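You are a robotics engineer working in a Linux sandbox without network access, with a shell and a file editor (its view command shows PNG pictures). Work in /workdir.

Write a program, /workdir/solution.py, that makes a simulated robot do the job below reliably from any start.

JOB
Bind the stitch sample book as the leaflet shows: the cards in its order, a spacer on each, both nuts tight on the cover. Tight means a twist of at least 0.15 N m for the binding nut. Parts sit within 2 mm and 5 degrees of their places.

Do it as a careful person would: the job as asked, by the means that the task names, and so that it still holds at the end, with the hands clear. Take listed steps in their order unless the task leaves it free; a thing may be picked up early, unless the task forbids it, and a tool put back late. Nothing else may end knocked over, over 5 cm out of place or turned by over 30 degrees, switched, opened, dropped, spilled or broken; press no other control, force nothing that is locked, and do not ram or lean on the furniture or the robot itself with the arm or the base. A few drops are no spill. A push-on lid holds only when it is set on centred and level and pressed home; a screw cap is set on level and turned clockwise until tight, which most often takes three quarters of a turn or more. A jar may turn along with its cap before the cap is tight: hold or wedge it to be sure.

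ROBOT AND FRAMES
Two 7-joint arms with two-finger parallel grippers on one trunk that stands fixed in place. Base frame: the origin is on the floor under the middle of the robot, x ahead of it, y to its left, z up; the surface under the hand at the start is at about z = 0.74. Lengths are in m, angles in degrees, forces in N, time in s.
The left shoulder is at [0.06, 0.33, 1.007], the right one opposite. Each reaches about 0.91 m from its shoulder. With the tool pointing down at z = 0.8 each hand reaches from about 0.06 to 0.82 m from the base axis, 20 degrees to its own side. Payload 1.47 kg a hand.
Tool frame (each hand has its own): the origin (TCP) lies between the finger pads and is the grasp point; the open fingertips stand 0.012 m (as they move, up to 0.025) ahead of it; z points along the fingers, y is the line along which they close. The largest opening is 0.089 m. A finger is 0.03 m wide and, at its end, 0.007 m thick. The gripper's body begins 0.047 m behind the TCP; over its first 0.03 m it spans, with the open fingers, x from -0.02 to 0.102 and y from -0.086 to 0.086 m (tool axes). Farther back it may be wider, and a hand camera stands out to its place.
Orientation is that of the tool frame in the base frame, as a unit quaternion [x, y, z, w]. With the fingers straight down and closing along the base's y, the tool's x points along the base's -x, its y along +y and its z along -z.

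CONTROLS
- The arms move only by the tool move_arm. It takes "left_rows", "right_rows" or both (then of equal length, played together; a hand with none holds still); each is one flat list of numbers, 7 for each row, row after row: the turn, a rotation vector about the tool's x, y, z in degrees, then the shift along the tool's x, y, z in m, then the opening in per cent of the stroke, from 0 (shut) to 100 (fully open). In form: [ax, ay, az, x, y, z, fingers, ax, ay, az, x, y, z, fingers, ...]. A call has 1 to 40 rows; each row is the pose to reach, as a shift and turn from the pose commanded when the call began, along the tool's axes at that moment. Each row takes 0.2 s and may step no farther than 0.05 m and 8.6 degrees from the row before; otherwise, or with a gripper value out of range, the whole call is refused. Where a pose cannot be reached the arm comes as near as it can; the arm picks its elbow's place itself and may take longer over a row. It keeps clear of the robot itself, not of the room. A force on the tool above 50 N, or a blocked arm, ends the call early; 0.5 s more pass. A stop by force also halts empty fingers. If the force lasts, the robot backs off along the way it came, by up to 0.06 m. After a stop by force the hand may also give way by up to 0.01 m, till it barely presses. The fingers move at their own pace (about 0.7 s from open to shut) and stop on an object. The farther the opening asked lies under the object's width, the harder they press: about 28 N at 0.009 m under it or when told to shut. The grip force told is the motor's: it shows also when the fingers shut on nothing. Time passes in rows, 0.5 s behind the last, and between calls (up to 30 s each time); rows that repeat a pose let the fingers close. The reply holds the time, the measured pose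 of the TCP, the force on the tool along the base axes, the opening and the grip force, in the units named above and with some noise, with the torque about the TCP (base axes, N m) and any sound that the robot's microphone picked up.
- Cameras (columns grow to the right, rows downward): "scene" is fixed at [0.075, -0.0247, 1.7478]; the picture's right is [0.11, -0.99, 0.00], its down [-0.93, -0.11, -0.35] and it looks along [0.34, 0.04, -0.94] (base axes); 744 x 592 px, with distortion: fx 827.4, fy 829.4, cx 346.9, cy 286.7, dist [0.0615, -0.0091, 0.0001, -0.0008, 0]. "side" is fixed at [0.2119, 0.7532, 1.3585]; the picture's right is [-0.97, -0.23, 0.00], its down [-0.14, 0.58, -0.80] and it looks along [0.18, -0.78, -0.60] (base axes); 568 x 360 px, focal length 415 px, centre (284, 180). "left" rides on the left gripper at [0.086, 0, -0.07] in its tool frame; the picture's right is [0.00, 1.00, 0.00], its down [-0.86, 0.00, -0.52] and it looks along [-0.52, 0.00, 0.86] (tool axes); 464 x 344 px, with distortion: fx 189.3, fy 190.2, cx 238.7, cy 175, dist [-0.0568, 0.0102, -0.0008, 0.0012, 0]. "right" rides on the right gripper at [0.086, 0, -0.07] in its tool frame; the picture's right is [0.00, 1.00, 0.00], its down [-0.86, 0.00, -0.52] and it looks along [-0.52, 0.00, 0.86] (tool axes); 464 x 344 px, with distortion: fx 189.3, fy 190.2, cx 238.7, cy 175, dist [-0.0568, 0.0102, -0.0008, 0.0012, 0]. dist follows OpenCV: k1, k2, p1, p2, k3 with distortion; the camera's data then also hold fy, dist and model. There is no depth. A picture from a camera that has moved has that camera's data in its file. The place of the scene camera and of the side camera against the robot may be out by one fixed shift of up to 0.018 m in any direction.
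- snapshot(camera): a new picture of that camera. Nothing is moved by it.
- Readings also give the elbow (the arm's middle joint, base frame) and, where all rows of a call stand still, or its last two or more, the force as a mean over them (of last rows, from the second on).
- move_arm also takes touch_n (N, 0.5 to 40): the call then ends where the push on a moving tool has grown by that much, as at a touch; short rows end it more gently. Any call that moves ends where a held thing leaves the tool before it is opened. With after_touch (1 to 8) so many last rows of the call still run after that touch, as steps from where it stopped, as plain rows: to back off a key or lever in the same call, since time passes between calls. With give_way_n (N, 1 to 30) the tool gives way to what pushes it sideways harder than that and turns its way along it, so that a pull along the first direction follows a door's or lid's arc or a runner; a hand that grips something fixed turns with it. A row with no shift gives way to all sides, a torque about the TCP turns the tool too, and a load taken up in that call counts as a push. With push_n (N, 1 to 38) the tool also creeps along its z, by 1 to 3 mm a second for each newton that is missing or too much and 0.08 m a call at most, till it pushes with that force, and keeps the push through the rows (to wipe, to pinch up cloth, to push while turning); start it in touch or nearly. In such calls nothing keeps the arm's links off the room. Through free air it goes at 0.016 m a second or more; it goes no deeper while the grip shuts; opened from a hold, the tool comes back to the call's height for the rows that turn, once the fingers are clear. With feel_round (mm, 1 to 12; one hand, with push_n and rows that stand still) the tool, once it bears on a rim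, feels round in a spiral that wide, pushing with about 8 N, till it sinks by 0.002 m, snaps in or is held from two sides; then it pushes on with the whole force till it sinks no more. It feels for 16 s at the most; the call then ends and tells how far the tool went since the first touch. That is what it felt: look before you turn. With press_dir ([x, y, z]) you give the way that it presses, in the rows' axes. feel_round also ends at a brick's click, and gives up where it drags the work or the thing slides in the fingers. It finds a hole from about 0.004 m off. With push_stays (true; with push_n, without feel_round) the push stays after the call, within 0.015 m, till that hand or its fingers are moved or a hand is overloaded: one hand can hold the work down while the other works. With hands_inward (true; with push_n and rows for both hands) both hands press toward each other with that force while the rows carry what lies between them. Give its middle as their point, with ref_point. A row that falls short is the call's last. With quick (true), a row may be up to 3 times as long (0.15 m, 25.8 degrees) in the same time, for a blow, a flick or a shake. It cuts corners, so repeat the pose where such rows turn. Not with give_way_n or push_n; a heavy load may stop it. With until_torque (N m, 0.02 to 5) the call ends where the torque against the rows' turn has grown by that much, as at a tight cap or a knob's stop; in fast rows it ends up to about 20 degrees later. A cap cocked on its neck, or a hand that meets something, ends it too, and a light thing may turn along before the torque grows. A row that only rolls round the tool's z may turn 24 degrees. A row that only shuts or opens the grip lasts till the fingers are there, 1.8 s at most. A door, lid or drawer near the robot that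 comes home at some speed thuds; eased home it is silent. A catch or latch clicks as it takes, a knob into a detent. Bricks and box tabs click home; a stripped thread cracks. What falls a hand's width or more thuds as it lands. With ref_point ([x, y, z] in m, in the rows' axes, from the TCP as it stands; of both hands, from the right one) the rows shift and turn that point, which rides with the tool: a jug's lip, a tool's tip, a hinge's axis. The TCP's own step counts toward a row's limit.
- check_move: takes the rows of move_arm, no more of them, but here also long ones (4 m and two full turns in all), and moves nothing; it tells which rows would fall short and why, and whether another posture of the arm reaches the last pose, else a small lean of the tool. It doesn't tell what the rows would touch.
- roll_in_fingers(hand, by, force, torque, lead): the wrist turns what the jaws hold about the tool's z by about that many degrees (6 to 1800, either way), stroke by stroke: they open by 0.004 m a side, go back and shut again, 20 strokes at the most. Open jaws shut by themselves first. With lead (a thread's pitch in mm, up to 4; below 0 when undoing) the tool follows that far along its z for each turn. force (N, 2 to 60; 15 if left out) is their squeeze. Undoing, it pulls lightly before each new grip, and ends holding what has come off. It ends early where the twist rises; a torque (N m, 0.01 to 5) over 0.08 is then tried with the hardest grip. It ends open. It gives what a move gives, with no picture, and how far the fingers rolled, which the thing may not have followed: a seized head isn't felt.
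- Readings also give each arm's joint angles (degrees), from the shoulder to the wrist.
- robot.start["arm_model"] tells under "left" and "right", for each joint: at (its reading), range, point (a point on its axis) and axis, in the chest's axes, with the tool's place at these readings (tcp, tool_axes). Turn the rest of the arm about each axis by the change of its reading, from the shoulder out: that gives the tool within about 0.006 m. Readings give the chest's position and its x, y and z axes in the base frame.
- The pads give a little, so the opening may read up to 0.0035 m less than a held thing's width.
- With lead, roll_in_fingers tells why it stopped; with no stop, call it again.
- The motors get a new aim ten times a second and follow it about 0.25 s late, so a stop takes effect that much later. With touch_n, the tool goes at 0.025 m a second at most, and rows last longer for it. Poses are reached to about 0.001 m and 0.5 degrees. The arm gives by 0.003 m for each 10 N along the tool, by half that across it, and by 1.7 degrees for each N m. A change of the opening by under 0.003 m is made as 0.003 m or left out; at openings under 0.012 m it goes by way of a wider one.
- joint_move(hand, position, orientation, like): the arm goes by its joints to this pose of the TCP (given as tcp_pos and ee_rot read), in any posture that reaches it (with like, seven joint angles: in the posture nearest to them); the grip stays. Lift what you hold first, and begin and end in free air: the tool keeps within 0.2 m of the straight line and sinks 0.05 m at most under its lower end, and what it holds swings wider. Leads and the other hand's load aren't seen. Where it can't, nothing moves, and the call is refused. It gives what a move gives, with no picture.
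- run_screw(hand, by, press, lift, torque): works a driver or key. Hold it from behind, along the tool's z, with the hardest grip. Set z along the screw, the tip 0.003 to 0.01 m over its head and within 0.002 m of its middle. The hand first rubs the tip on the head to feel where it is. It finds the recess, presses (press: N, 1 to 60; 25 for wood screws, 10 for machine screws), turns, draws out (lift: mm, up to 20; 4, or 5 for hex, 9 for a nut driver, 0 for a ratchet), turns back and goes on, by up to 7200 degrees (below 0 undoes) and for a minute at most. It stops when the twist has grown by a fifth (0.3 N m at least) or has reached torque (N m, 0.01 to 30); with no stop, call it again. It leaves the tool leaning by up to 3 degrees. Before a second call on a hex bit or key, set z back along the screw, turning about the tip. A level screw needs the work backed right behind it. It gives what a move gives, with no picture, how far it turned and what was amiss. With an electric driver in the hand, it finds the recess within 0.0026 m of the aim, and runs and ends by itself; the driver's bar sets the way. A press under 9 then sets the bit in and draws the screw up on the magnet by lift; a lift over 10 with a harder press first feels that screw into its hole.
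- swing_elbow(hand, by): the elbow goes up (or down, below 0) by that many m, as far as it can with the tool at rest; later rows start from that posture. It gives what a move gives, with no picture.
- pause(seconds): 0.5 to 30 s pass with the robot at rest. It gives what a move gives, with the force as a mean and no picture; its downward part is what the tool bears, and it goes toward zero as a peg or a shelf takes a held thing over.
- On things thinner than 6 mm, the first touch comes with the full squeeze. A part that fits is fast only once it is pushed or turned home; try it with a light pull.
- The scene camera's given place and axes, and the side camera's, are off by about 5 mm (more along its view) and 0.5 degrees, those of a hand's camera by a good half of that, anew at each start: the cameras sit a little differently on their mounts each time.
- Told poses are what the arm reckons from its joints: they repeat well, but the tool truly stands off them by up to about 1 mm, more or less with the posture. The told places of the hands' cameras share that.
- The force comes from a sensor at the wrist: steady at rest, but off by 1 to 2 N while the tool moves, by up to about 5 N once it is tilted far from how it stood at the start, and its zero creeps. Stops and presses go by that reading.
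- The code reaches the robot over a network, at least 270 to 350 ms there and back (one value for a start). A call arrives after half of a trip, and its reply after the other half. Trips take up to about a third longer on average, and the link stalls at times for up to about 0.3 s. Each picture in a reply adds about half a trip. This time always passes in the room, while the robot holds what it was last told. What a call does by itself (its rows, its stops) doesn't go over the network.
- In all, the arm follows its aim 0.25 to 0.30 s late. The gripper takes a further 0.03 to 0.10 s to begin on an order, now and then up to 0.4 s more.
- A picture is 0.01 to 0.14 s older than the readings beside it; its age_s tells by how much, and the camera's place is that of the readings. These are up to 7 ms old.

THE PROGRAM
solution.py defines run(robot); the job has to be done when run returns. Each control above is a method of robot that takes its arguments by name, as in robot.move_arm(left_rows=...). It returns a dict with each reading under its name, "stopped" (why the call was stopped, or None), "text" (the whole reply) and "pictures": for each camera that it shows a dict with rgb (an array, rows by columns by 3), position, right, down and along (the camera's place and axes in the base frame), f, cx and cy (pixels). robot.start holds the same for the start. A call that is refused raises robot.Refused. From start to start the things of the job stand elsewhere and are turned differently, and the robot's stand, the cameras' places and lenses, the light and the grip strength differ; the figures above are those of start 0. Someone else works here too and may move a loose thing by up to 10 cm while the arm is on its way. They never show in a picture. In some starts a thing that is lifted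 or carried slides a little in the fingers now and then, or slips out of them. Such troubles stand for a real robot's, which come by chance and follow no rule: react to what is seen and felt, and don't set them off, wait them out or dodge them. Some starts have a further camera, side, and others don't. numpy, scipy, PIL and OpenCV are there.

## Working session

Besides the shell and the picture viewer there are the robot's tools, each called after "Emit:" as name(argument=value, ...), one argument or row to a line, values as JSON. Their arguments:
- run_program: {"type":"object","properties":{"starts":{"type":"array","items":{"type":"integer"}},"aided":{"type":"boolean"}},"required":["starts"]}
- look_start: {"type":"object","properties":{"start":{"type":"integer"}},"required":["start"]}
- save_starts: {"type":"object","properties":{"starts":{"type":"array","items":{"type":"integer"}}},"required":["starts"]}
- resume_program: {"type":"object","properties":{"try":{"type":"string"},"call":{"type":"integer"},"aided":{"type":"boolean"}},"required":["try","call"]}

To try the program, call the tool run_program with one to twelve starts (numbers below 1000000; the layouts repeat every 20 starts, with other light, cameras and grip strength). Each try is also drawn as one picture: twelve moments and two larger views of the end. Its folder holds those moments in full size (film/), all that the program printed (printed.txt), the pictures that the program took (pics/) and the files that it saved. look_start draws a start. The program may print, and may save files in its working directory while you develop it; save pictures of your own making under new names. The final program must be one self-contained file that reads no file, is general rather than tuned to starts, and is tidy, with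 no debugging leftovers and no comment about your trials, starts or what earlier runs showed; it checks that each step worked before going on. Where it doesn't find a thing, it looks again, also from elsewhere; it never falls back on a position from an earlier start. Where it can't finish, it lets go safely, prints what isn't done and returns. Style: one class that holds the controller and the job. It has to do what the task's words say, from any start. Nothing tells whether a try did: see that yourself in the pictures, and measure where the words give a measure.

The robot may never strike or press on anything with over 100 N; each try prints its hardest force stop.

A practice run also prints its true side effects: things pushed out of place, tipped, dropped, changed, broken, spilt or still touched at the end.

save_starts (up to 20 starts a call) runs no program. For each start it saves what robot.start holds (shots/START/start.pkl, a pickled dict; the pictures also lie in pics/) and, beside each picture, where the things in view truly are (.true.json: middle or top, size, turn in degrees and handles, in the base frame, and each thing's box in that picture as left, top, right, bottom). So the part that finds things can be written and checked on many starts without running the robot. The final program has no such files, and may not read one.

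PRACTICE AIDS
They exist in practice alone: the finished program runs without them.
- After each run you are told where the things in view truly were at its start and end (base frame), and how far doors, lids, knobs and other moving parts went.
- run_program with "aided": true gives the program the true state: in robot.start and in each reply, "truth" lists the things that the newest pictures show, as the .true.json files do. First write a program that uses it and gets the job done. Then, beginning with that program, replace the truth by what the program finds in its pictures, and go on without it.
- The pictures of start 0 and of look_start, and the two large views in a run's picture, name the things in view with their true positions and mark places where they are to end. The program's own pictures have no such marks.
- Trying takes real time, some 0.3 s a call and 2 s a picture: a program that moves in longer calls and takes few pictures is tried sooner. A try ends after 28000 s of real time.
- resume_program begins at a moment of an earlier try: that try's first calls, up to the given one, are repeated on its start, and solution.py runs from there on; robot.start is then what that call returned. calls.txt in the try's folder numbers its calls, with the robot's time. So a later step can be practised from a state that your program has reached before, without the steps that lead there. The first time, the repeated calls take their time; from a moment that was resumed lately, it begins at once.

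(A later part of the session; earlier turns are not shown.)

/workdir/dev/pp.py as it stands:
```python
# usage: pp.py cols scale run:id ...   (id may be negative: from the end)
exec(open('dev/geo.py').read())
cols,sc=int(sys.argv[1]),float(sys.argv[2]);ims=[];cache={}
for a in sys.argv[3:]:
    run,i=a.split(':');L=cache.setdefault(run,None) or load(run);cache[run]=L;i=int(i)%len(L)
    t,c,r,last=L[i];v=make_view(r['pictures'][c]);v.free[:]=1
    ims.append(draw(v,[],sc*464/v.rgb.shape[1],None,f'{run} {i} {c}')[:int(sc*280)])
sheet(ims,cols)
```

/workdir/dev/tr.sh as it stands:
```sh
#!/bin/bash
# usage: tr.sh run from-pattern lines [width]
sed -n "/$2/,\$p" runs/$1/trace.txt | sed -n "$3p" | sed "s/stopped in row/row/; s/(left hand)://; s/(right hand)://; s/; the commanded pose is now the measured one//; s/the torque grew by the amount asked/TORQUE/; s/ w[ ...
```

```bash
cd /workdir && cat v/f5.txt | awk '($3=="front" && $(NF-2)!="cover") || $NF>25' | head -20; for s in 0 2 6 7 8 10 11 12 15 18; do echo "$s drops $(grep -c DROPPING runs/023_start$s/trace.txt) pushes $(grep -c '^push' runs/023_start$s/trace.txt) $(grep STAGE runs/023_start$s/trace.txt | tr '\n' ' ')"; done
```

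```text
1 r front cover 0.82 [ 446.12 -321.5   758.  ] front cover 4 None
1 r front cover 0.74 [ 346.04 -321.68  758.  ] sample card 4 None
3 l front cover 0.89 [ 497.67 -276.78  758.  ] front cover 2 None
3 r card 0.97 [ 594.85 -276.44  758.  ] sample card 3 [0.11 0.6 ]
3 r front cover 0.88 [ 494.34 -276.04  758.  ] front cover 4 None
3 r front cover 0.74 [ 476.59 -275.75  758.  ] front cover 21 None
7 s front cover 0.85 [ 500.31 -329.98  758.  ] front cover 5 None
7 l card 0.83 [ 594.17 -320.15  758.  ] sample card 6 [0.12 0.6 ]
7 r front cover 0.94 [ 502.54 -326.99  758.  ] front cover 5 None
7 r front cover 0.74 [ 402.87 -327.28  758.  ] sample card 5 None
8 r front cover 0.83 [ 492.37 -325.66  758.  ] front cover 6 None
8 r front cover 0.73 [ 392.75 -325.24  758.  ] sample card 5 None
0 drops 6 pushes 4 STAGE ready 82.2 127 28 STAGE stacked 866.9 1362 386 
2 drops 4 pushes 0 STAGE ready 110.5 180 36 STAGE stacked 720.6 1189 319 
6 drops 4 pushes 1 STAGE ready 91.2 145 30 
7 drops 2 pushes 0 STAGE ready 98.2 149 32 STAGE stacked 783.4 1206 337 
8 drops 5 pushes 0 STAGE ready 78.3 132 25 
10 drops 4 pushes 0 STAGE ready 74.9 133 25 STAGE stacked 659.4 1139 305 
11 drops 3 pushes 0 STAGE ready 97.2 153 33 STAGE stacked 611.4 981 285 
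12 drops 2 pushes 2 STAGE ready 73.9 126 25 STAGE stacked 1049.7 1669 504 
15 drops 6 pushes 3 STAGE ready 83.1 136 28 STAGE stacked 1008.7 1701 433 
18 drops 3 pushes 1 STAGE ready 78.7 132 27 STAGE stacked 1035.6 1629 426 
```

```bash
cd /workdir && awk '/STAGE stacked/{c=1} c' runs/023_start0/trace.txt | awk '/ PIC /{p=$3} /^   #/{t=$2" "$3} !/^   #/{ if ($0 ~ /^(weight|hole|stroke|UNW)/) next; print t" p"p" "$0}' | cut -c1-170 | head -70
```

```text
 p STAGE stacked 866.9 1362 386
PIC 78 p78 survey nut 3 ((0.74 [603.8 234.9 760.4 | 0.00 0.02 0.00] 0))
PIC 78 p78 plan (left True True -0.6522 A [-0.0 0.0 17.9 | 0.01 -0.02 -90.00])
t890 w1393 p78 aside [-140.0 40.0 10.0 | 0.02 -0.00 -179.84]
PIC 81 p81 survey nut 3 ((0.67 [561.7 150.0 760.1 | 0.02 -0.07 0.00] 0))
PIC 81 p81 plan (left True False 0.3307  [0.0 0.0 17.9 | -0.00 0.00 -90.00])
PIC 82 p82 nut [-0.5 -0.4 0.0 | -0.00 0.00 -0.00]
t921 w1436 p82 DROPPING 20 t921
t921 w1436 p82 INJECTED drop at row 4 of 5
PIC 83 p83 nut False
PIC 86 p86 survey nut 3 ((0.49 [543.8 46.7 797.6 | 0.04 -0.06 0.00] 0))
PIC 86 p86 plan (left True True -13.66 A [0.0 0.0 17.9 | -0.08 0.02 -90.00])
t939 w1475 p86 aside [-120.0 0.0 10.0 | -0.23 -0.00 -180.00]
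PIC 89 p89 survey nut 3 ((0.64 [520.0 129.3 760.2 | 0.12 0.04 0.00] 0))
PIC 89 p89 plan (left True False 0.3022  [0.0 -0.0 17.9 | -0.00 0.00 -90.00])
PIC 90 p90 nut [-1.0 -0.4 -0.0 | 0.00 -0.00 0.00]
PIC 91 p91 nut [-0.0 0.0 0.0 | 0.00 -0.00 -0.00]
PIC 91 p91 post [0.0 -0.3 0.0 | 0.00 0.00 0.00]
t978 w1534 p91 on tip 0.2008
t1064 w1878 p91 nut height 0.6 True
PIC 94 p94 survey nut 3 ((0.8 [336.1 -132.7 760.6 | -0.25 0.00 0.00] 0))
PIC 94 p94 plan (right True False 0.1589  [0.0 0.0 17.9 | -0.00 -0.00 90.00])
PIC 95 p95 nut [-0.2 0.0 0.0 | -0.00 -0.00 0.00]
t1085 w1902 p95 DROPPING 21 t1085
t1085 w1902 p95 INJECTED drop at row 2 of 8
PIC 96 p96 nut False
PIC 99 p99 survey nut 3 ((0.44 [409.7 -60.2 750.1 | 49.50 -93.69 -93.67] 90))
PIC 99 p99 plan (right False True 6.557 ASB [-0.0 24.9 -4.0 | -69.29 -69.29 -69.28])
PIC 102 p102 survey nut 3 ((0.69 [412.7 -61.7 759.5 | 0.07 0.04 0.00] 0))
PIC 102 p102 plan (right True False 0.2484  [-0.0 -0.0 17.9 | -0.00 -0.00 90.00])
PIC 103 p103 nut False
PIC 106 p106 survey nut 3 ((0.62 [414.6 -60.8 759.5 | -0.07 -0.08 0.00] 0))
PIC 106 p106 plan (right True False 0.5669  [0.0 0.0 17.9 | -0.00 -0.00 75.00])
PIC 107 p107 nut [-0.8 0.1 0.0 | -0.00 -0.00 -0.00]
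PIC 108 p108 nut [-0.0 -0.0 0.0 | 0.00 0.00 0.00]
PIC 108 p108 post [-0.5 -0.7 0.0 | 0.00 0.00 0.00]
t1141 w1967 p108 on tip 0.3987
PIC 111 p111 survey nut 3 ((0.65 [543.4 60.7 797.0 | 0.18 -0.08 0.00] 0))
PIC 111 p111 plan (right True True -13.6 A [0.0 0.1 17.9 | -0.08 0.20 90.00])
t1300 w2591 p111 nut height 0.2 False
PIC 114 p114 survey nut 3 ((0.6 [544.5 61.2 796.6 | 0.11 0.01 0.00] 0))
PIC 114 p114 plan (right True True -13.6 A [-0.0 0.0 17.9 | -0.09 0.08 90.00])
t1556 w3735 p114 nut height -1.076e-13 False
PIC 117 p117 survey nut 3 ((0.62 [544.4 62.8 796.0 | 0.23 0.03 0.00] 0))
PIC 117 p117 plan (right True True -13.6 A [-0.0 0.1 17.9 | -0.20 0.16 90.00])
t1816 w5037 p117 nut height -1.076e-13 False
PIC 120 p120 survey nut 3 ((0.67 [544.5 62.8 795.8 | 0.22 -0.01 0.00] 0))
PIC 120 p120 plan (right True True -13.6 A [0.0 0.1 17.9 | -0.16 0.18 90.00])
t2078 w6022 p120 nut height 0.1 False
PIC 123 p123 survey nut 3 ((0.66 [544.5 63.0 796.2 | 0.30 -0.07 0.00] 0))
PIC 123 p123 plan (right True True -13.6 A [0.0 0.1 17.9 | -0.18 0.29 90.00])
t2344 w7139 p123 nut height 0.2 False
PIC 126 p126 survey nut 3 ((0.64 [544.7 63.2 796.5 | 0.18 0.01 0.00] 0))
PIC 126 p126 plan (right True True -13.6 A [-0.0 0.1 17.9 | -0.15 0.14 90.00])
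t2604 w8339 p126 nut height -1.076e-13 False
PIC 129 p129 survey nut 3 ((0.6 [545.3 63.5 796.0 | 0.23 -0.03 0.00] 0))
PIC 129 p129 plan (right True True -13.6 A [0.0 0.1 17.9 | -0.15 0.20 90.00])
t2866 w9894 p129 nut height 0.1 False
PIC 132 p132 survey nut 3 ((0.65 [546.1 63.7 796.5 | 0.20 -0.01 0.00] 0))
PIC 132 p132 plan (right True True -13.6 A [0.0 0.1 17.9 | -0.15 0.17 90.00])
t3130 w11095 p132 nut height 0.1 False
PIC 135 p135 survey nut 3 ((0.59 [545.9 63.6 796.2 | 0.20 -0.07 0.00] 0))
PIC 135 p135 plan (right True True -13.6 A [0.0 0.1 17.9 | -0.10 0.21 90.00])
t3396 w12462 p135 nut height 0.1 False
PIC 138 p138 survey nut 3 ((0.57 [546.2 63.8 797.1 | 0.17 -0.07 0.00] 0))
PIC 138 p138 plan (right True True -13.6 A [0.0 0.1 17.9 | -0.08 0.18 90.00])
t3650 w13458 p138 nut height 0.2 False
PIC 141 p141 survey nut 3 ((0.54 [546.0 64.3 795.9 | 0.22 -0.08 0.00] 0))
PIC 141 p141 plan (right True True -13.6 A [0.0 0.1 17.9 | -0.11 0.24 90.00])
t3913 w14438 p141 nut height 0.1 False
```

```bash
cd /workdir && awk '/STAGE stacked/{c=1} c' runs/023_start18/trace.txt | awk '/ PIC /{p=$3} /^   #/{t=$2" "$3} !/^   #/{ if ($0 ~ /^(weight|stroke|UNW)/) next; print t" p"p" "$0}' | cut -c1-170 | head -60
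```

```text
 p STAGE stacked 1035.6 1629 426
PIC 109 p109 survey card 1 ()
PIC 109 p109 survey nut 3 ((0.51 [719.5 32.9 754.2 | 38.20 27.56 82.81] 43))
PIC 109 p109 plan (right True True 0.3888 AS [1.4 19.5 9.9 | -36.69 49.14 90.15])
t1057 w1656 p109 aside [123.2 38.9 15.7 | 30.34 16.24 81.81]
PIC 112 p112 survey card 1 ()
PIC 112 p112 survey nut 3 ((0.76 [679.4 -160.1 760.9 | 0.18 0.10 0.00] 0) (0.7 [663.4 -105.0 761.0 | -0.08 -0.05 0.00] 0))
PIC 112 p112 plan (right True False 0.4335  [0.0 0.0 17.9 | -0.00 -0.00 90.00])
PIC 113 p113 hole 8.825688
PIC 113 p113 nut [-0.4 -0.4 0.0 | -0.00 0.00 0.00]
t1088 w1702 p113 DROPPING 20 t1088
t1088 w1702 p113 INJECTED drop at row 2 of 3
PIC 114 p114 nut False
PIC 117 p117 survey card 1 ()
PIC 117 p117 survey nut 3 ((0.75 [679.8 -160.1 761.4 | 0.09 0.07 0.00] 0) (0.71 [641.0 -123.9 761.9 | -0.11 -0.11 0.00] 0))
PIC 117 p117 plan (right True False 0.4076  [-0.0 0.0 17.9 | -0.00 -0.00 90.00])
PIC 118 p118 hole 9.071911
PIC 118 p118 nut [-1.2 -0.4 0.0 | -0.00 -0.00 0.00]
PIC 119 p119 hole 8.660973
PIC 119 p119 nut [-0.0 0.0 -0.0 | -0.00 0.00 0.00]
PIC 119 p119 post [1.3 -0.0 0.0 | 0.00 0.00 0.00]
t1117 w1750 p119 on tip 0.1
t1200 w2075 p119 nut height -0.2 True
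PIC 122 p122 survey card 1 ()
PIC 122 p122 survey nut 3 ((0.69 [679.6 -159.9 761.7 | -0.05 -0.13 0.00] 0))
PIC 122 p122 plan (right True False 1.432 A [0.0 0.0 17.9 | -0.00 -0.00 90.00])
t1219 w2096 p122 aside [140.0 40.0 10.0 | 0.00 -0.16 -0.32]
PIC 125 p125 survey card 1 ()
PIC 125 p125 survey nut 3 ((0.69 [662.7 -129.4 761.9 | 0.02 -0.07 0.00] 0))
PIC 125 p125 plan (right True False 1.425 A [0.0 0.0 17.9 | -0.00 -0.00 90.00])
t1249 w2130 p125 aside [140.0 40.0 10.0 | 0.00 0.08 0.16]
PIC 128 p128 survey card 1 ()
PIC 128 p128 survey nut 3 ((0.72 [663.2 -128.9 761.6 | -0.00 -0.09 0.00] 0))
PIC 128 p128 plan (right True False 1.426 A [-0.0 0.0 17.9 | -0.00 -0.00 90.00])
t1279 w2161 p128 aside [140.0 40.0 10.0 | 0.00 0.08 0.16]
PIC 131 p131 survey card 1 ()
PIC 131 p131 survey nut 3 ((0.67 [662.4 -128.8 761.2 | -0.01 -0.08 0.00] 0))
PIC 131 p131 plan (right True False 1.425 A [-0.0 0.0 17.9 | -0.00 -0.00 90.00])
t1310 w2195 p131 aside [140.0 40.0 10.0 | 0.00 0.00 0.16]
PIC 134 p134 survey card 1 ()
PIC 134 p134 survey nut 3 ((0.69 [663.3 -129.2 761.9 | -0.02 -0.04 0.00] 0))
PIC 134 p134 plan (right True False 1.426 A [0.0 0.0 17.9 | -0.00 -0.00 90.00])
t1340 w2227 p134 aside [140.0 40.0 10.0 | -0.00 -0.16 0.40]
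PIC 137 p137 survey card 1 ()
PIC 137 p137 survey nut 3 ((0.71 [663.2 -128.6 761.3 | -0.06 -0.07 0.00] 0))
PIC 137 p137 plan (right True False 1.426 A [-0.0 0.0 17.9 | -0.00 -0.00 90.00])
t1370 w2261 p137 aside [140.0 40.0 10.0 | 0.00 0.08 0.16]
PIC 140 p140 survey card 1 ()
PIC 140 p140 survey nut 3 ((0.67 [663.0 -128.7 761.8 | -0.00 -0.11 0.00] 0))
PIC 140 p140 plan (right True False 1.426 A [0.0 0.0 17.9 | -0.00 -0.00 90.00])
t1402 w2298 p140 aside [140.0 40.0 10.0 | -0.00 -0.00 0.00]
PIC 143 p143 survey card 1 ()
PIC 143 p143 survey nut 3 ((0.71 [663.1 -128.8 761.4 | -0.03 -0.09 0.00] 0))
PIC 143 p143 plan (right True False 1.426 A [0.0 0.0 17.9 | -0.00 -0.00 90.00])
t1431 w2333 p143 aside [140.0 40.0 10.0 | 0.00 -0.00 -0.16]
PIC 146 p146 survey card 1 ()
PIC 146 p146 survey nut 3 ((0.76 [663.2 -129.1 761.5 | -0.02 -0.16 0.00] 0))
PIC 146 p146 plan (right True False 1.426 A [0.0 0.0 17.9 | -0.00 -0.00 90.00])
t1462 w2368 p146 aside [140.0 40.0 10.0 | -0.00 -0.00 0.00]
PIC 149 p149 survey card 1 ()
```

```bash
cd /workdir && dev/tr.sh 023_start0 'PIC 108' '1,75' 150 | grep -v '^stroke'
```

```text
 #519 PIC 108 right
hole 9.869746
nut [-0.0 -0.0 0.0 | 0.00 0.00 0.00]
post [-0.5 -0.7 0.0 | 0.00 0.00 0.00]
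 #520 t1137 r n5 (0.548 0.0606 0.8451) y90 j-39 e[0.5 0.4 0.5 | -0.16 0.00 -0.00] F(-0.4 -0.7 -1) Tz0.01 g23.7/17 
 #521 t1139 r n6 (0.5474 0.0603 0.8281) y90 j-39 e[0.2 -0.2 0.4 | -0.16 0.00 -0.00] F(-0.4 -0.6 -0.8) Tz0.01 g23.7/17 
 #522 t1141 r n10 (0.5479 0.0608 0.8229) y90 j-39 e[0.6 0.3 -0.0 | -0.15 0.00 -0.00] F(-0.1 -0.6 0) Tz0.01 g23.7/17 t3 row 8 TOUCH 
on tip 0.3987
 #523 t1143 r n4 (0.5433 0.06 0.8245) y90 j-38 e[-0.1 -0.1 -0.1 | -0.16 0.00 -0.00] F(-0.2 -0.7 -0.9) Tz0.00 g23.7/17 
weight (0.1 -0.8 -0.9)
 #525 t1146 r n5 (0.5433 0.0601 0.8192) y90 j-38 e[-0.0 -0.1 -0.3 | -0.16 0.00 -0.00] F(-0.1 -0.7 -0.8) Tz0.01 g23.7/17 t3 
 #526 t1148 r n2 (0.5433 0.06 0.8192) y90 j-38 e[-0.1 -0.1 -0.3 | 0.08 -0.08 -0.00] F(-0.2 -1 -0.2) Tz0.01 g37.6/0 
 #527 t1150 r n3 (0.5435 0.0608 0.8193) y90 j-38 e[-0.1 0.1 0.3 | 0.08 0.08 -0.00] F(0.1 -0.8 -0.4) Tz0.01 g37.6/0 
 #528 t1152 r n7 (0.5433 0.061 0.8194) y-140 j-158 e[-0.0 0.2 0.1 | 0.09 0.14 -0.17] F(-0.5 -0.9 -0.6) Tz0.00 g34.8/0 
 #529 t1156 r n15 (0.544 0.0612 0.818) y-116 j150 e[-0.6 -0.4 -0.0 | -0.04 0.07 -0.12] F(0.2 -1.3 1) Tz0.01 g17.5/0 q0.1 
 #530 t1158 r n2 (0.5436 0.0612 0.8177) y-116 j150 e[-0.4 -0.1 0.3 | -0.20 0.11 0.04] F(0 -0.9 -0.5) Tz0.01 g39.6/0 
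 #531 t1159 r n4 (0.5434 0.0608 0.8382) y-116 j150 e[0.1 -0.1 -0.5 | -0.16 0.09 0.03] F(-0.1 -0.7 -0.3) Tz0.00 g39.6/0 
 #532 t1164 r n21 (0.5434 0.0319 0.8479) y50 j-7 e[0.1 -0.0 0.3 | 0.01 -0.27 -0.26] F(-0.1 -0.6 -0.6) Tz0.01 g88.8/0 
 #533 t1167 r n7 (0.5434 0.025 0.8503) y90 j-43 e[0.1 0.0 0.4 | -0.16 0.00 0.16] F(-0.1 -1 -0.5) Tz0.00 g88.8/0 
 #534 PIC 109 right
 #535 t1169 r n4 (0.4989 -0.0103 0.8505) y90 j-44 e[-0.2 0.5 0.2 | 0.16 -0.00 0.16] F(0 -0.8 -0.4) Tz0.01 g88.8/0 
 #536 PIC 110 right
 #537 t1171 r n5 (0.5882 -0.0103 0.8502) y90 j-48 e[-0.2 -0.2 0.5 | 0.16 -0.00 0.16] F(-0.4 -0.8 -0.4) Tz0.00 g88.8/0 
 #538 PIC 111 right
survey nut 3 ((0.65 [543.4 60.7 797.0 | 0.18 -0.08 0.00] 0))
plan (right True True -13.6 A [0.0 0.1 17.9 | -0.08 0.20 90.00])
 #539 t1175 r n6 (0.543 0.0613 0.829) y90 j-40 e[0.6 -0.4 -0.1 | 0.16 -0.00 -0.16] F(-0.2 -1.1 -0.4) Tz0.00 g40.4/0 
 #540 t1176 r n4 (0.5434 0.061 0.8146) y90 j-40 e[0.3 -0.0 0.3 | 0.16 -0.00 -0.16] F(-0.2 -1 -0.4) Tz0.01 g40.4/0 t4 
 #541 t1179 r n7 (0.5428 0.0611 0.8155) y-142 j-158 e[0.3 0.7 -0.6 | 0.15 -0.07 -0.43] F(-0.4 -0.8 -0.5) Tz0.00 g36.4/0 
 #542 t1183 r n15 (0.5437 0.0608 0.8142) y-118 j150 e[-0.2 -0.3 -0.8 | -0.13 -0.06 0.24] F(-0.1 -1.4 1.9) Tz0.01 g22.0/11 q0.1 
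 #543 t1187 r n15 (0.5434 0.0613 0.8133) y-160 j-141 e[-0.3 0.4 0.1 | -0.00 -0.09 -0.11] F(-0.3 -1.2 -0.4) Tz0.00 g35.6/0 
 #544 t1191 r n15 (0.5435 0.0609 0.8134) y-136 j166 e[-0.1 -0.1 -0.7 | 0.18 0.11 0.00] F(-0.6 -1.3 0) Tz0.00 g22.4/11 q0.1 
 #545 t1195 r n15 (0.5432 0.0615 0.8131) y-161 j-140 e[-0.1 0.6 -0.4 | -0.13 0.02 -0.02] F(-0.4 -1 -0.8) Tz0.00 g35.6/0 
 #546 t1199 r n15 (0.5438 0.0605 0.8126) y-137 j168 e[-0.0 -0.7 -0.6 | -0.26 0.06 0.21] F(-0.3 -1.2 0) Tz0.01 g24.1/15 q0.1 
 #547 t1203 r n15 (0.5428 0.0612 0.8121) y-162 j-139 e[0.4 0.3 -0.1 | -0.09 -0.09 -0.18] F(-0.2 -0.7 -0.2) Tz0.01 g36.0/0 
 #548 t1208 r n15 (0.5434 0.0605 0.8119) y-138 j168 e[0.2 -0.5 -0.6 | -0.00 0.06 0.21] F(0.4 -1.2 -0.1) Tz0.00 g22.0/11 q0.1 
 #549 t1212 r n15 (0.5435 0.0601 0.8115) y-162 j-139 e[0.0 -1.0 -0.2 | 0.04 -0.06 -0.11] F(-0.1 -1.2 -0.4) Tz0.01 g36.0/0 
 #550 t1216 r n15 (0.5437 0.0607 0.8115) y-138 j169 e[-0.2 -0.4 -0.9 | -0.12 0.03 0.13] F(-0.2 -1.7 1.6) Tz0.00 g24.1/15 q0.1 
 #551 t1220 r n16 (0.5429 0.0614 0.8106) y-161 j-139 e[0.2 0.6 -0.0 | -0.08 -0.06 -0.07] F(-0.1 -0.9 -0.5) Tz0.00 g36.4/0 
 #552 t1224 r n15 (0.5433 0.0611 0.8106) y-137 j168 e[-0.2 0.0 -0.8 | -0.11 0.04 0.13] F(0 -1.4 2.1) Tz0.00 g22.0/10 q0.1 
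 #553 t1228 r n15 (0.5436 0.0607 0.8099) y-161 j-139 e[-0.3 -0.4 -0.1 | 0.16 -0.01 -0.06] F(0.2 -1.3 -0.4) Tz0.00 g36.0/0 
 #554 t1232 r n15 (0.5436 0.0609 0.8099) y-137 j167 e[-0.2 -0.2 -0.8 | -0.17 -0.22 0.14] F(0 -0.7 1.4) Tz-0.01 g24.1/15 q0.1 
 #555 t1236 r n15 (0.5433 0.0606 0.8094) y-162 j-138 e[0.1 -0.3 -0.3 | 0.03 -0.14 -0.06] F(-0.3 -1.1 -0.5) Tz0.01 g36.4/0 
 #556 t1240 r n15 (0.5436 0.0609 0.8096) y-138 j168 e[-0.3 -0.2 -1.2 | -0.08 -0.16 0.43] F(-0.5 -1 1.4) Tz0.02 g22.4/10 q0.1 
 #557 t1245 r n16 (0.5441 0.0601 0.8088) y-162 j-138 e[-0.5 -1.0 -0.4 | -0.20 -0.15 0.26] F(0.1 -1.2 -0.4) Tz0.01 g36.0/0 
 #558 t1250 r n15 (0.5441 0.0612 0.8092) y-138 j168 e[-0.8 -0.1 -1.5 | -0.18 0.21 0.43] F(1 0 1.7) Tz0.00 g24.1/15 q0.1 
 #559 t1254 r n15 (0.5433 0.0612 0.8085) y-162 j-138 e[-0.0 0.5 -0.8 | 0.05 0.03 -0.03] F(-0.3 -0.7 0.4) Tz0.01 g36.4/0 
 #560 t1260 r n15 (0.5439 0.0603 0.8093) y-138 j168 e[-0.0 -0.7 -2.2 | -0.21 -0.06 0.33] F(0.4 -1.3 3.7) Tz0.04 g22.0/9 q0.1 
 #561 t1264 r n15 (0.5445 0.0604 0.8082) y-162 j-139 e[-0.9 -0.7 -1.0 | -0.20 0.10 -0.08] F(0.8 -0.9 2.4) Tz0.03 g36.0/1 
 #562 t1270 r n15 (0.5441 0.0604 0.8091) y-138 j168 e[-0.1 -0.6 -2.5 | 0.05 0.02 0.51] F(0.8 -0.2 5) Tz0.06 g24.1/15 q0.1 
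 #563 t1275 r n15 (0.5438 0.0611 0.8085) y-163 j-139 e[-0.3 0.3 -1.9 | -0.13 -0.15 0.00] F(0.5 -0.2 3.2) Tz0.03 g36.4/0 
 #564 t1281 r n15 (0.5446 0.0609 0.8092) y-139 j167 e[-0.8 -0.5 -3.0 | -0.19 0.09 0.05] F(0.9 -0.4 6.2) Tz0.07 g22.4/10 q0.1 
 #565 t1283 r n2 (0.5444 0.0607 0.8088) y-139 j167 e[-0.5 -0.6 -2.6 | -0.23 0.19 0.16] F(-0.2 -1.2 -0.4) Tz0.01 g39.6/0 
 #566 t1285 r n5 (0.5433 0.0611 0.8369) y-139 j168 e[0.2 0.6 0.8 | -0.14 0.05 0.13] F(-0.1 -1.2 -0.3) Tz0.00 g39.6/0 
 #567 t1290 r n21 (0.5433 0.0615 0.837) y29 j14 e[0.1 -0.8 0.6 | -0.23 -0.25 0.22] F(-0.2 -1.1 -0.4) Tz0.02 g0.0/22 
 #568 t1295 r n21 (0.5429 0.0606 0.8368) y-180 j-125 e[0.5 -0.1 0.9 | 0.23 -0.11 -0.08] F(-0.2 -1.2 -0.3) Tz0.00 g0.0/22 
 #569 t1297 r n3 (0.5433 0.0611 0.8245) y-180 j-125 e[0.1 0.4 0.5 | 0.23 -0.11 -0.08] F(-0.6 -1.1 -0.3) Tz0.01 g0.0/22 t3 
 #570 t1299 r n4 (0.5437 0.0614 0.8212) y-180 j-125 e[-0.3 0.7 -0.0 | 0.23 -0.11 0.04] F(-0.5 -1.3 0.6) Tz0.02 g0.0/22 t3 row 4 TOUCH 
 #571 t1300 r n4 (0.5431 0.0611 0.8375) y-180 j-125 e[0.3 0.4 0.2 | 0.23 -0.11 0.04] F(-0.1 -1.2 -0.6) Tz0.01 g0.0/23 
nut height 0.2 False
 #572 t1304 r n15 (0.5429 0.0604 0.8284) y90 j-42 e[-0.3 -0.5 0.4 | 0.08 0.08 -0.00] F(-0.2 -1.2 -0.6) Tz0.01 g40.0/0 
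 #573 t1306 r n4 (0.5436 0.0605 0.814) y90 j-42 e[-0.2 0.2 0.8 | 0.08 0.08 -0.00] F(-0.1 -1.4 -0.3) Tz0.02 g40.0/0 t4 
```

```bash
cd /workdir && cat dev/q4.py; for r in runs/023_* runs/018_* runs/017_*; do grep -A6 '^on tip' $r/trace.txt | awk -v r=${r#runs/} '/^on tip/{if(s)print s; s=r" tip "$3; n=0} /touch_n/{match($0,/\([0-9. -]*\)/); split(substr($0,RSTART+1,RLENGTH-2),p," "); match($0,/F\([0-9. -]*\)/); f=substr($0,RSTART,RLENGTH); s=s" z"p[3]" "f ($0~/TOUCH/?"T":"")} /^weight/{s=s" w"$4} END{print s}'; done | grep tip | cut -c1-150
```

```text
import sys,re,glob
for r in sys.argv[1:]:
    L=open(f'runs/{r}/trace.txt').read().split('STAGE stacked')
    if len(L)<2: continue
    L=L[1].split('\n');out=''
    for i,l in enumerate(L):
        if l.startswith('plan'): out+='\n   '+l[6]+' '
        elif l.startswith('nut ['): out+='n(%s,%s) '%tuple(l[5:].split()[:2])
        elif l.startswith('post ['): out+='P '
        elif l.startswith('on tip'): out+='tip%.1f '%float(l.split()[2])
        elif l.startswith('nut height'): out+='OK'
        elif l.startswith('post False'): out+='Pfalse '
        m=re.search(r"F\((.*?)\).*g([0-9.]+)/.*touch_n': [35]",l)
        if m and out.count('P ') and (L[i-1].startswith('on tip') or "'touch_n': 5" in l or (L[i+1].startswith('   #') and 'PIC' in L[i+1] and L[i+2].startswith('hole'))): 
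            out+='[z%.1f F%s] '%(float(re.search(r' (0\.8[0-9]*)\)',l)[1])*1e3-800,m[1])
    print(r,'\n'.join(x[:260] for x in out.split('\n') if 'P ' in x).replace('\n','\n'+' '*len(r)+' '))
023_start0 tip 0.2008 w-1.1) z0.8184 F(-1.6 -0.5 1.1)
023_start0 tip 0.3987 w-0.9) z0.8192 F(-0.1 -0.7 -0.8)
023_start10 tip 0.1994 w-0.3) z0.818 F(-0.4 -1 2.2)
023_start10 tip 0.001549 w0.2) z0.8193 F(0 0.2 0.3)T
023_start11 tip -5.6
023_start11 tip 0.2 w-0.2) z0.8193 F(-0.2 -0.3 2.2)
023_start11 tip 0.001467 w0.9) z0.818 F(-1.2 1.3 2.9)
023_start12 tip 4.337e-15 w-0.6) z0.8189 F(-0.1 -0.1 -0.2)T
023_start12 tip 0.4011 w-0.4) z0.8199 F(-0.8 0.7 0.1)T
023_start15 tip 0.2 w-0.8) z0.8187 F(0.3 -0.4 -0.4)T
023_start15 tip 0.2994 w-0.8) z0.8191 F(0.2 0.4 -0.1)T
023_start18 tip 0.1 w0.1) z0.8192 F(-0.4 0.3 2)
023_start2 tip 0.0007993 w-1.3) z0.8203 F(0 -0.3 -0.8)T z0.8183 F(0.4 -0.2 -0.3)T
023_start7 tip 0.3999 w-0.3) z0.8194 F(0.7 0.4 1.9)
023_start7 tip -4.7
023_start7 tip 0.2003 w-0.6) z0.8197 F(-0.9 0.3 1.7)
018_start0 tip 0.4 w-0.3) z0.8206 F(-1 -1 0)T
018_start0 tip 0.2 w-1.5) z0.8195 F(0.4 -0.8 -0.6)T
018_start8 tip -0.1977 w-0.5) z0.8202 F(-0.6 -0.2 1.7)
017_start11 tip -0.1007 z0.8197 F(-0.5 1 0.8)T z0.8179 F(-0.8 1.7 2.5)
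017_start11 tip 0.2 z0.819 F(0.1 0.4 -0.2)T
017_start12 tip -0.0007343 z0.8196 F(-1.1 0.4 0.3)T
017_start12 tip 2.801 z0.8218 F(0.3 0.7 -0.1)T
017_start13 tip 0.3009 z0.8192 F(-0.9 -0.6 1.9)
017_start13 tip -0.1001 z0.8204 F(-0.4 -0.6 0.7)T z0.8181 F(0.9 0.2 2.4)
017_start15 tip 0.001586 z0.819 F(0.3 0.4 -0.2)T
017_start15 tip 0.0996 z0.8187 F(-0.7 -0.3 1.5)
017_start18 tip -0.1012 z0.8218 F(-0.7 -0.7 0.4)T z0.8214 F(-2.4 -1.6 4.4)
017_start19 tip 0.2997 z0.8195 F(0 0 0.3)T
017_start19 tip 0.1999 z0.82 F(0.2 -0.1 2)
017_start4 tip 0.09971 z0.8194 F(0.1 0.3 -0.3)T
017_start4 tip -0.3996 z0.8202 F(0.7 0.2 0.6)T z0.8199 F(0 0.3 0.4)T
017_start4 tip -0.8996 z0.818 F(0.1 -0.5 -1.9)T z0.8172 F(-1 0.2 0.6)
017_start6 tip 0.4 z0.8208 F(0 0.1 -0.1)T z0.8208 F(0 -0.1 0.4)T
017_start6 tip 0.4 z0.821 F(-0.1 0.1 0.2)T z0.821 F(-0.2 -0.2 0.4)T
017_start6 tip 0.3 z0.8208 F(-0.1 0 0.1)T z0.8208 F(-0.2 0 0.4)T
017_start6 tip 0.4 z0.8181 F(0.3 0 -0.1)T
017_start6 tip 0.4001 z0.8193 F(0.1 -0.2 -0.4)T z0.818 F(-0.9 -0.7 1.4)
017_start7 tip 0.000398 z0.8193 F(-0.1 -0.2 1.5)
017_start7 tip 0.4 z0.8226 F(0.6 0.3 -0.4)T z0.8211 F(0.3 0.2 1.2)
017_start9 tip 0.1 z0.8201 F(0.1 -0.1 -0.4)T z0.8199 F(0 0.1 -0.4)T
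017_start9 tip -2.186e-13 z0.8199 F(0.3 -0.2 -0.5)T z0.8199 F(0.2 0.1 0)T
017_start9 tip -0.1 z0.8197 F(0.2 0.1 -0.5)T z0.8186 F(0.4 0.3 2.9)
017_start9 tip -0.7 z0.8172 F(0 0.2 -0.1)T
017_start9 tip -0.1 z0.8205 F(-0.1 0 -0.6)T z0.8195 F(-1.6 -1.1 -0.8)T
017_start9 tip 0.09998 z0.8176 F(-0.9 -0.8 0.1)T
```

```bash
cd /workdir && for s in 2 6 8; do echo == $s; n=$(grep -c DROPPING runs/023_start$s/trace.txt); awk -v n=$n '/DROPPING/{c++} c>=n' runs/023_start$s/trace.txt | awk '/ PIC /{p=$3" "$4} !/^   #/{ if ($0 ~ /^(weight|stroke|UNW|hole|jig)/) next; print "p"p" "$0}' | sed 's/\(\.[0-9]\)[0-9]\([] ]\)/\1\2/g' | cut -c1-170 | head -32; done
```

```text
== 2
p DROPPING 21 t908
p INJECTED drop at row 3 of 6
p78 right nut False
p81 right survey card 1 ()
p81 right survey nut 3 ((0.5 [598.7 -82.2 802.3 | -0.2 0.0 0.0] 0))
p81 right plan (right True True -13.6 A [-0.0 -0.1 17.9 | 0.1 -0.2 90.0])
p84 right survey card 1 ()
p84 right survey nut 3 ()
p84 right plan None
p85 scene survey nut 1 ()
p86 right survey nut 1 ()
p87 left survey nut 1 ()
p88 scene survey nut 1 ()
p89 left survey nut 1 ()
p90 left survey nut 1 ()
p91 left survey nut 1 ()
p92 left survey nut 1 ()
p93 right survey nut 1 ()
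p94 right survey nut 1 ()
p95 right survey nut 1 ()
p96 right survey nut 1 ()
p96 right Stopped because a nut is nowhere to be seen. Not done: the second nut, trying the first nut again.
p96 right wall 1733.2011501789093 epoch 1798159102.7320468
== 6
p DROPPING 7 t1560
p INJECTED drop at row 8 of 15
p177 right held spacer 0.6 [-5.4 -0.3 -2.8 | -0.1 -29.4 0.6] [517.2 -135.7 814.0 | 21.1 -24.1 81.1]
p178 scene survey spacer 1 ((0.8 [474.5 -104.6 760.2 | -0.0 -0.1 67.8] 0))
p181 right survey card 1 ()
p181 right survey front cover 1 ()
p181 right survey nut 1 ((0.9 [591.7 -264.5 759.6 | 0.0 0.0 0.0] 0))
p181 right survey spacer 3 ((0.9 [473.9 -96.1 756.4 | -34.5 -25.4 65.1] 40))
p181 right plan (right True True -12.6 AS [62.2 -11.2 11.7 | 40.3 11.0 4.0])
p181 right aside [-121.0 -0.2 19.3 | -22.7 -39.7 81.5]
p182 scene survey spacer 1 ((1 [522.7 -27.0 758.3 | -0.0 -0.1 -0.1] 0))
p183 right survey spacer 1 ()
p184 left survey spacer 1 ((1 [524.2 -19.3 750.0 | -0.0 0.0 0.1] 0))
p185 scene survey spacer 1 ((1 [522.5 -27.0 758.5 | -0.0 -0.1 -0.1] 0))
p185 scene survey spacer 1 ((1 [526.3 -26.9 750.4 | -12.0 -1.5 -0.3] 12))
p186 left survey spacer 1 ((0.9 [524.0 -20.6 752.7 | -0.0 -0.0 0.4] 0))
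p186 left survey spacer 1 ()
p187 left survey spacer 1 ((0.8 [521.9 -19.9 753.3 | -0.1 0.4 0.5] 0))
p187 left survey spacer 1 ((0.9 [518.7 -22.5 758.5 | -6.1 2.4 1.7] 7))
p188 left survey spacer 1 ()
p188 left survey spacer 1 ()
p189 left survey spacer 1 ()
p189 left survey spacer 1 ()
p190 right survey spacer 1 ((1 [523.4 -18.8 749.1 | -0.0 -0.0 0.0] 0))
p190 right survey spacer 1 ((1 [523.5 -18.5 748.4 | -0.1 0.7 0.2] 1))
p191 right survey spacer 1 ()
p191 right survey spacer 1 ()
p192 right survey spacer 1 ()
p192 right survey spacer 1 ()
p193 right survey spacer 1 ()
p193 right survey spacer 1 ()
p194 right survey spacer 1 ((1 [524.0 -19.9 749.8 | 0.0 -0.0 0.0] 0))
== 8
p DROPPING 10 t657
p INJECTED drop at row 6 of 11
p56 right held front cover 0.3 [-4.6 0.6 -6.3 | 0.9 4.6 -0.2] [561.2 -34.5 804.8 | 4.6 2.9 -90.3]
p59 right survey nut 1 ()
p59 right survey front cover 3 ()
p59 right plan None
p60 scene survey front cover 1 ()
p61 right survey front cover 1 ()
p62 left survey front cover 1 ()
p63 scene survey front cover 1 ()
p63 scene survey front cover 1 ()
p64 left survey front cover 1 ()
p64 left survey front cover 1 ()
p65 left survey front cover 1 ()
p65 left survey front cover 1 ()
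p66 left survey front cover 1 ()
p66 left survey front cover 1 ()
p67 left survey front cover 1 ()
p67 left survey front cover 1 ()
p68 right survey front cover 1 ()
p68 right survey front cover 1 ()
p69 right survey front cover 1 ()
p69 right survey front cover 1 ()
p70 right survey front cover 1 ()
p70 right survey front cover 1 ()
p71 right survey front cover 1 ()
p71 right survey front cover 1 ()
p71 right Stopped because a front cover is nowhere to be seen. Not done: the front cover, the first nut, the second nut, trying the first nut again.
p71 right wall 1226.1066498756409 epoch 1798159134.7281902
```

```bash
cd /workdir && python3 dev/pp.py 3 1 023_start2:79 023_start2:82 023_start2:83 023_start8:57 023_start8:58 023_start8:61 023_start6:-1 023_start6:-2 023_start6:-3
```

```text
(no output)
```

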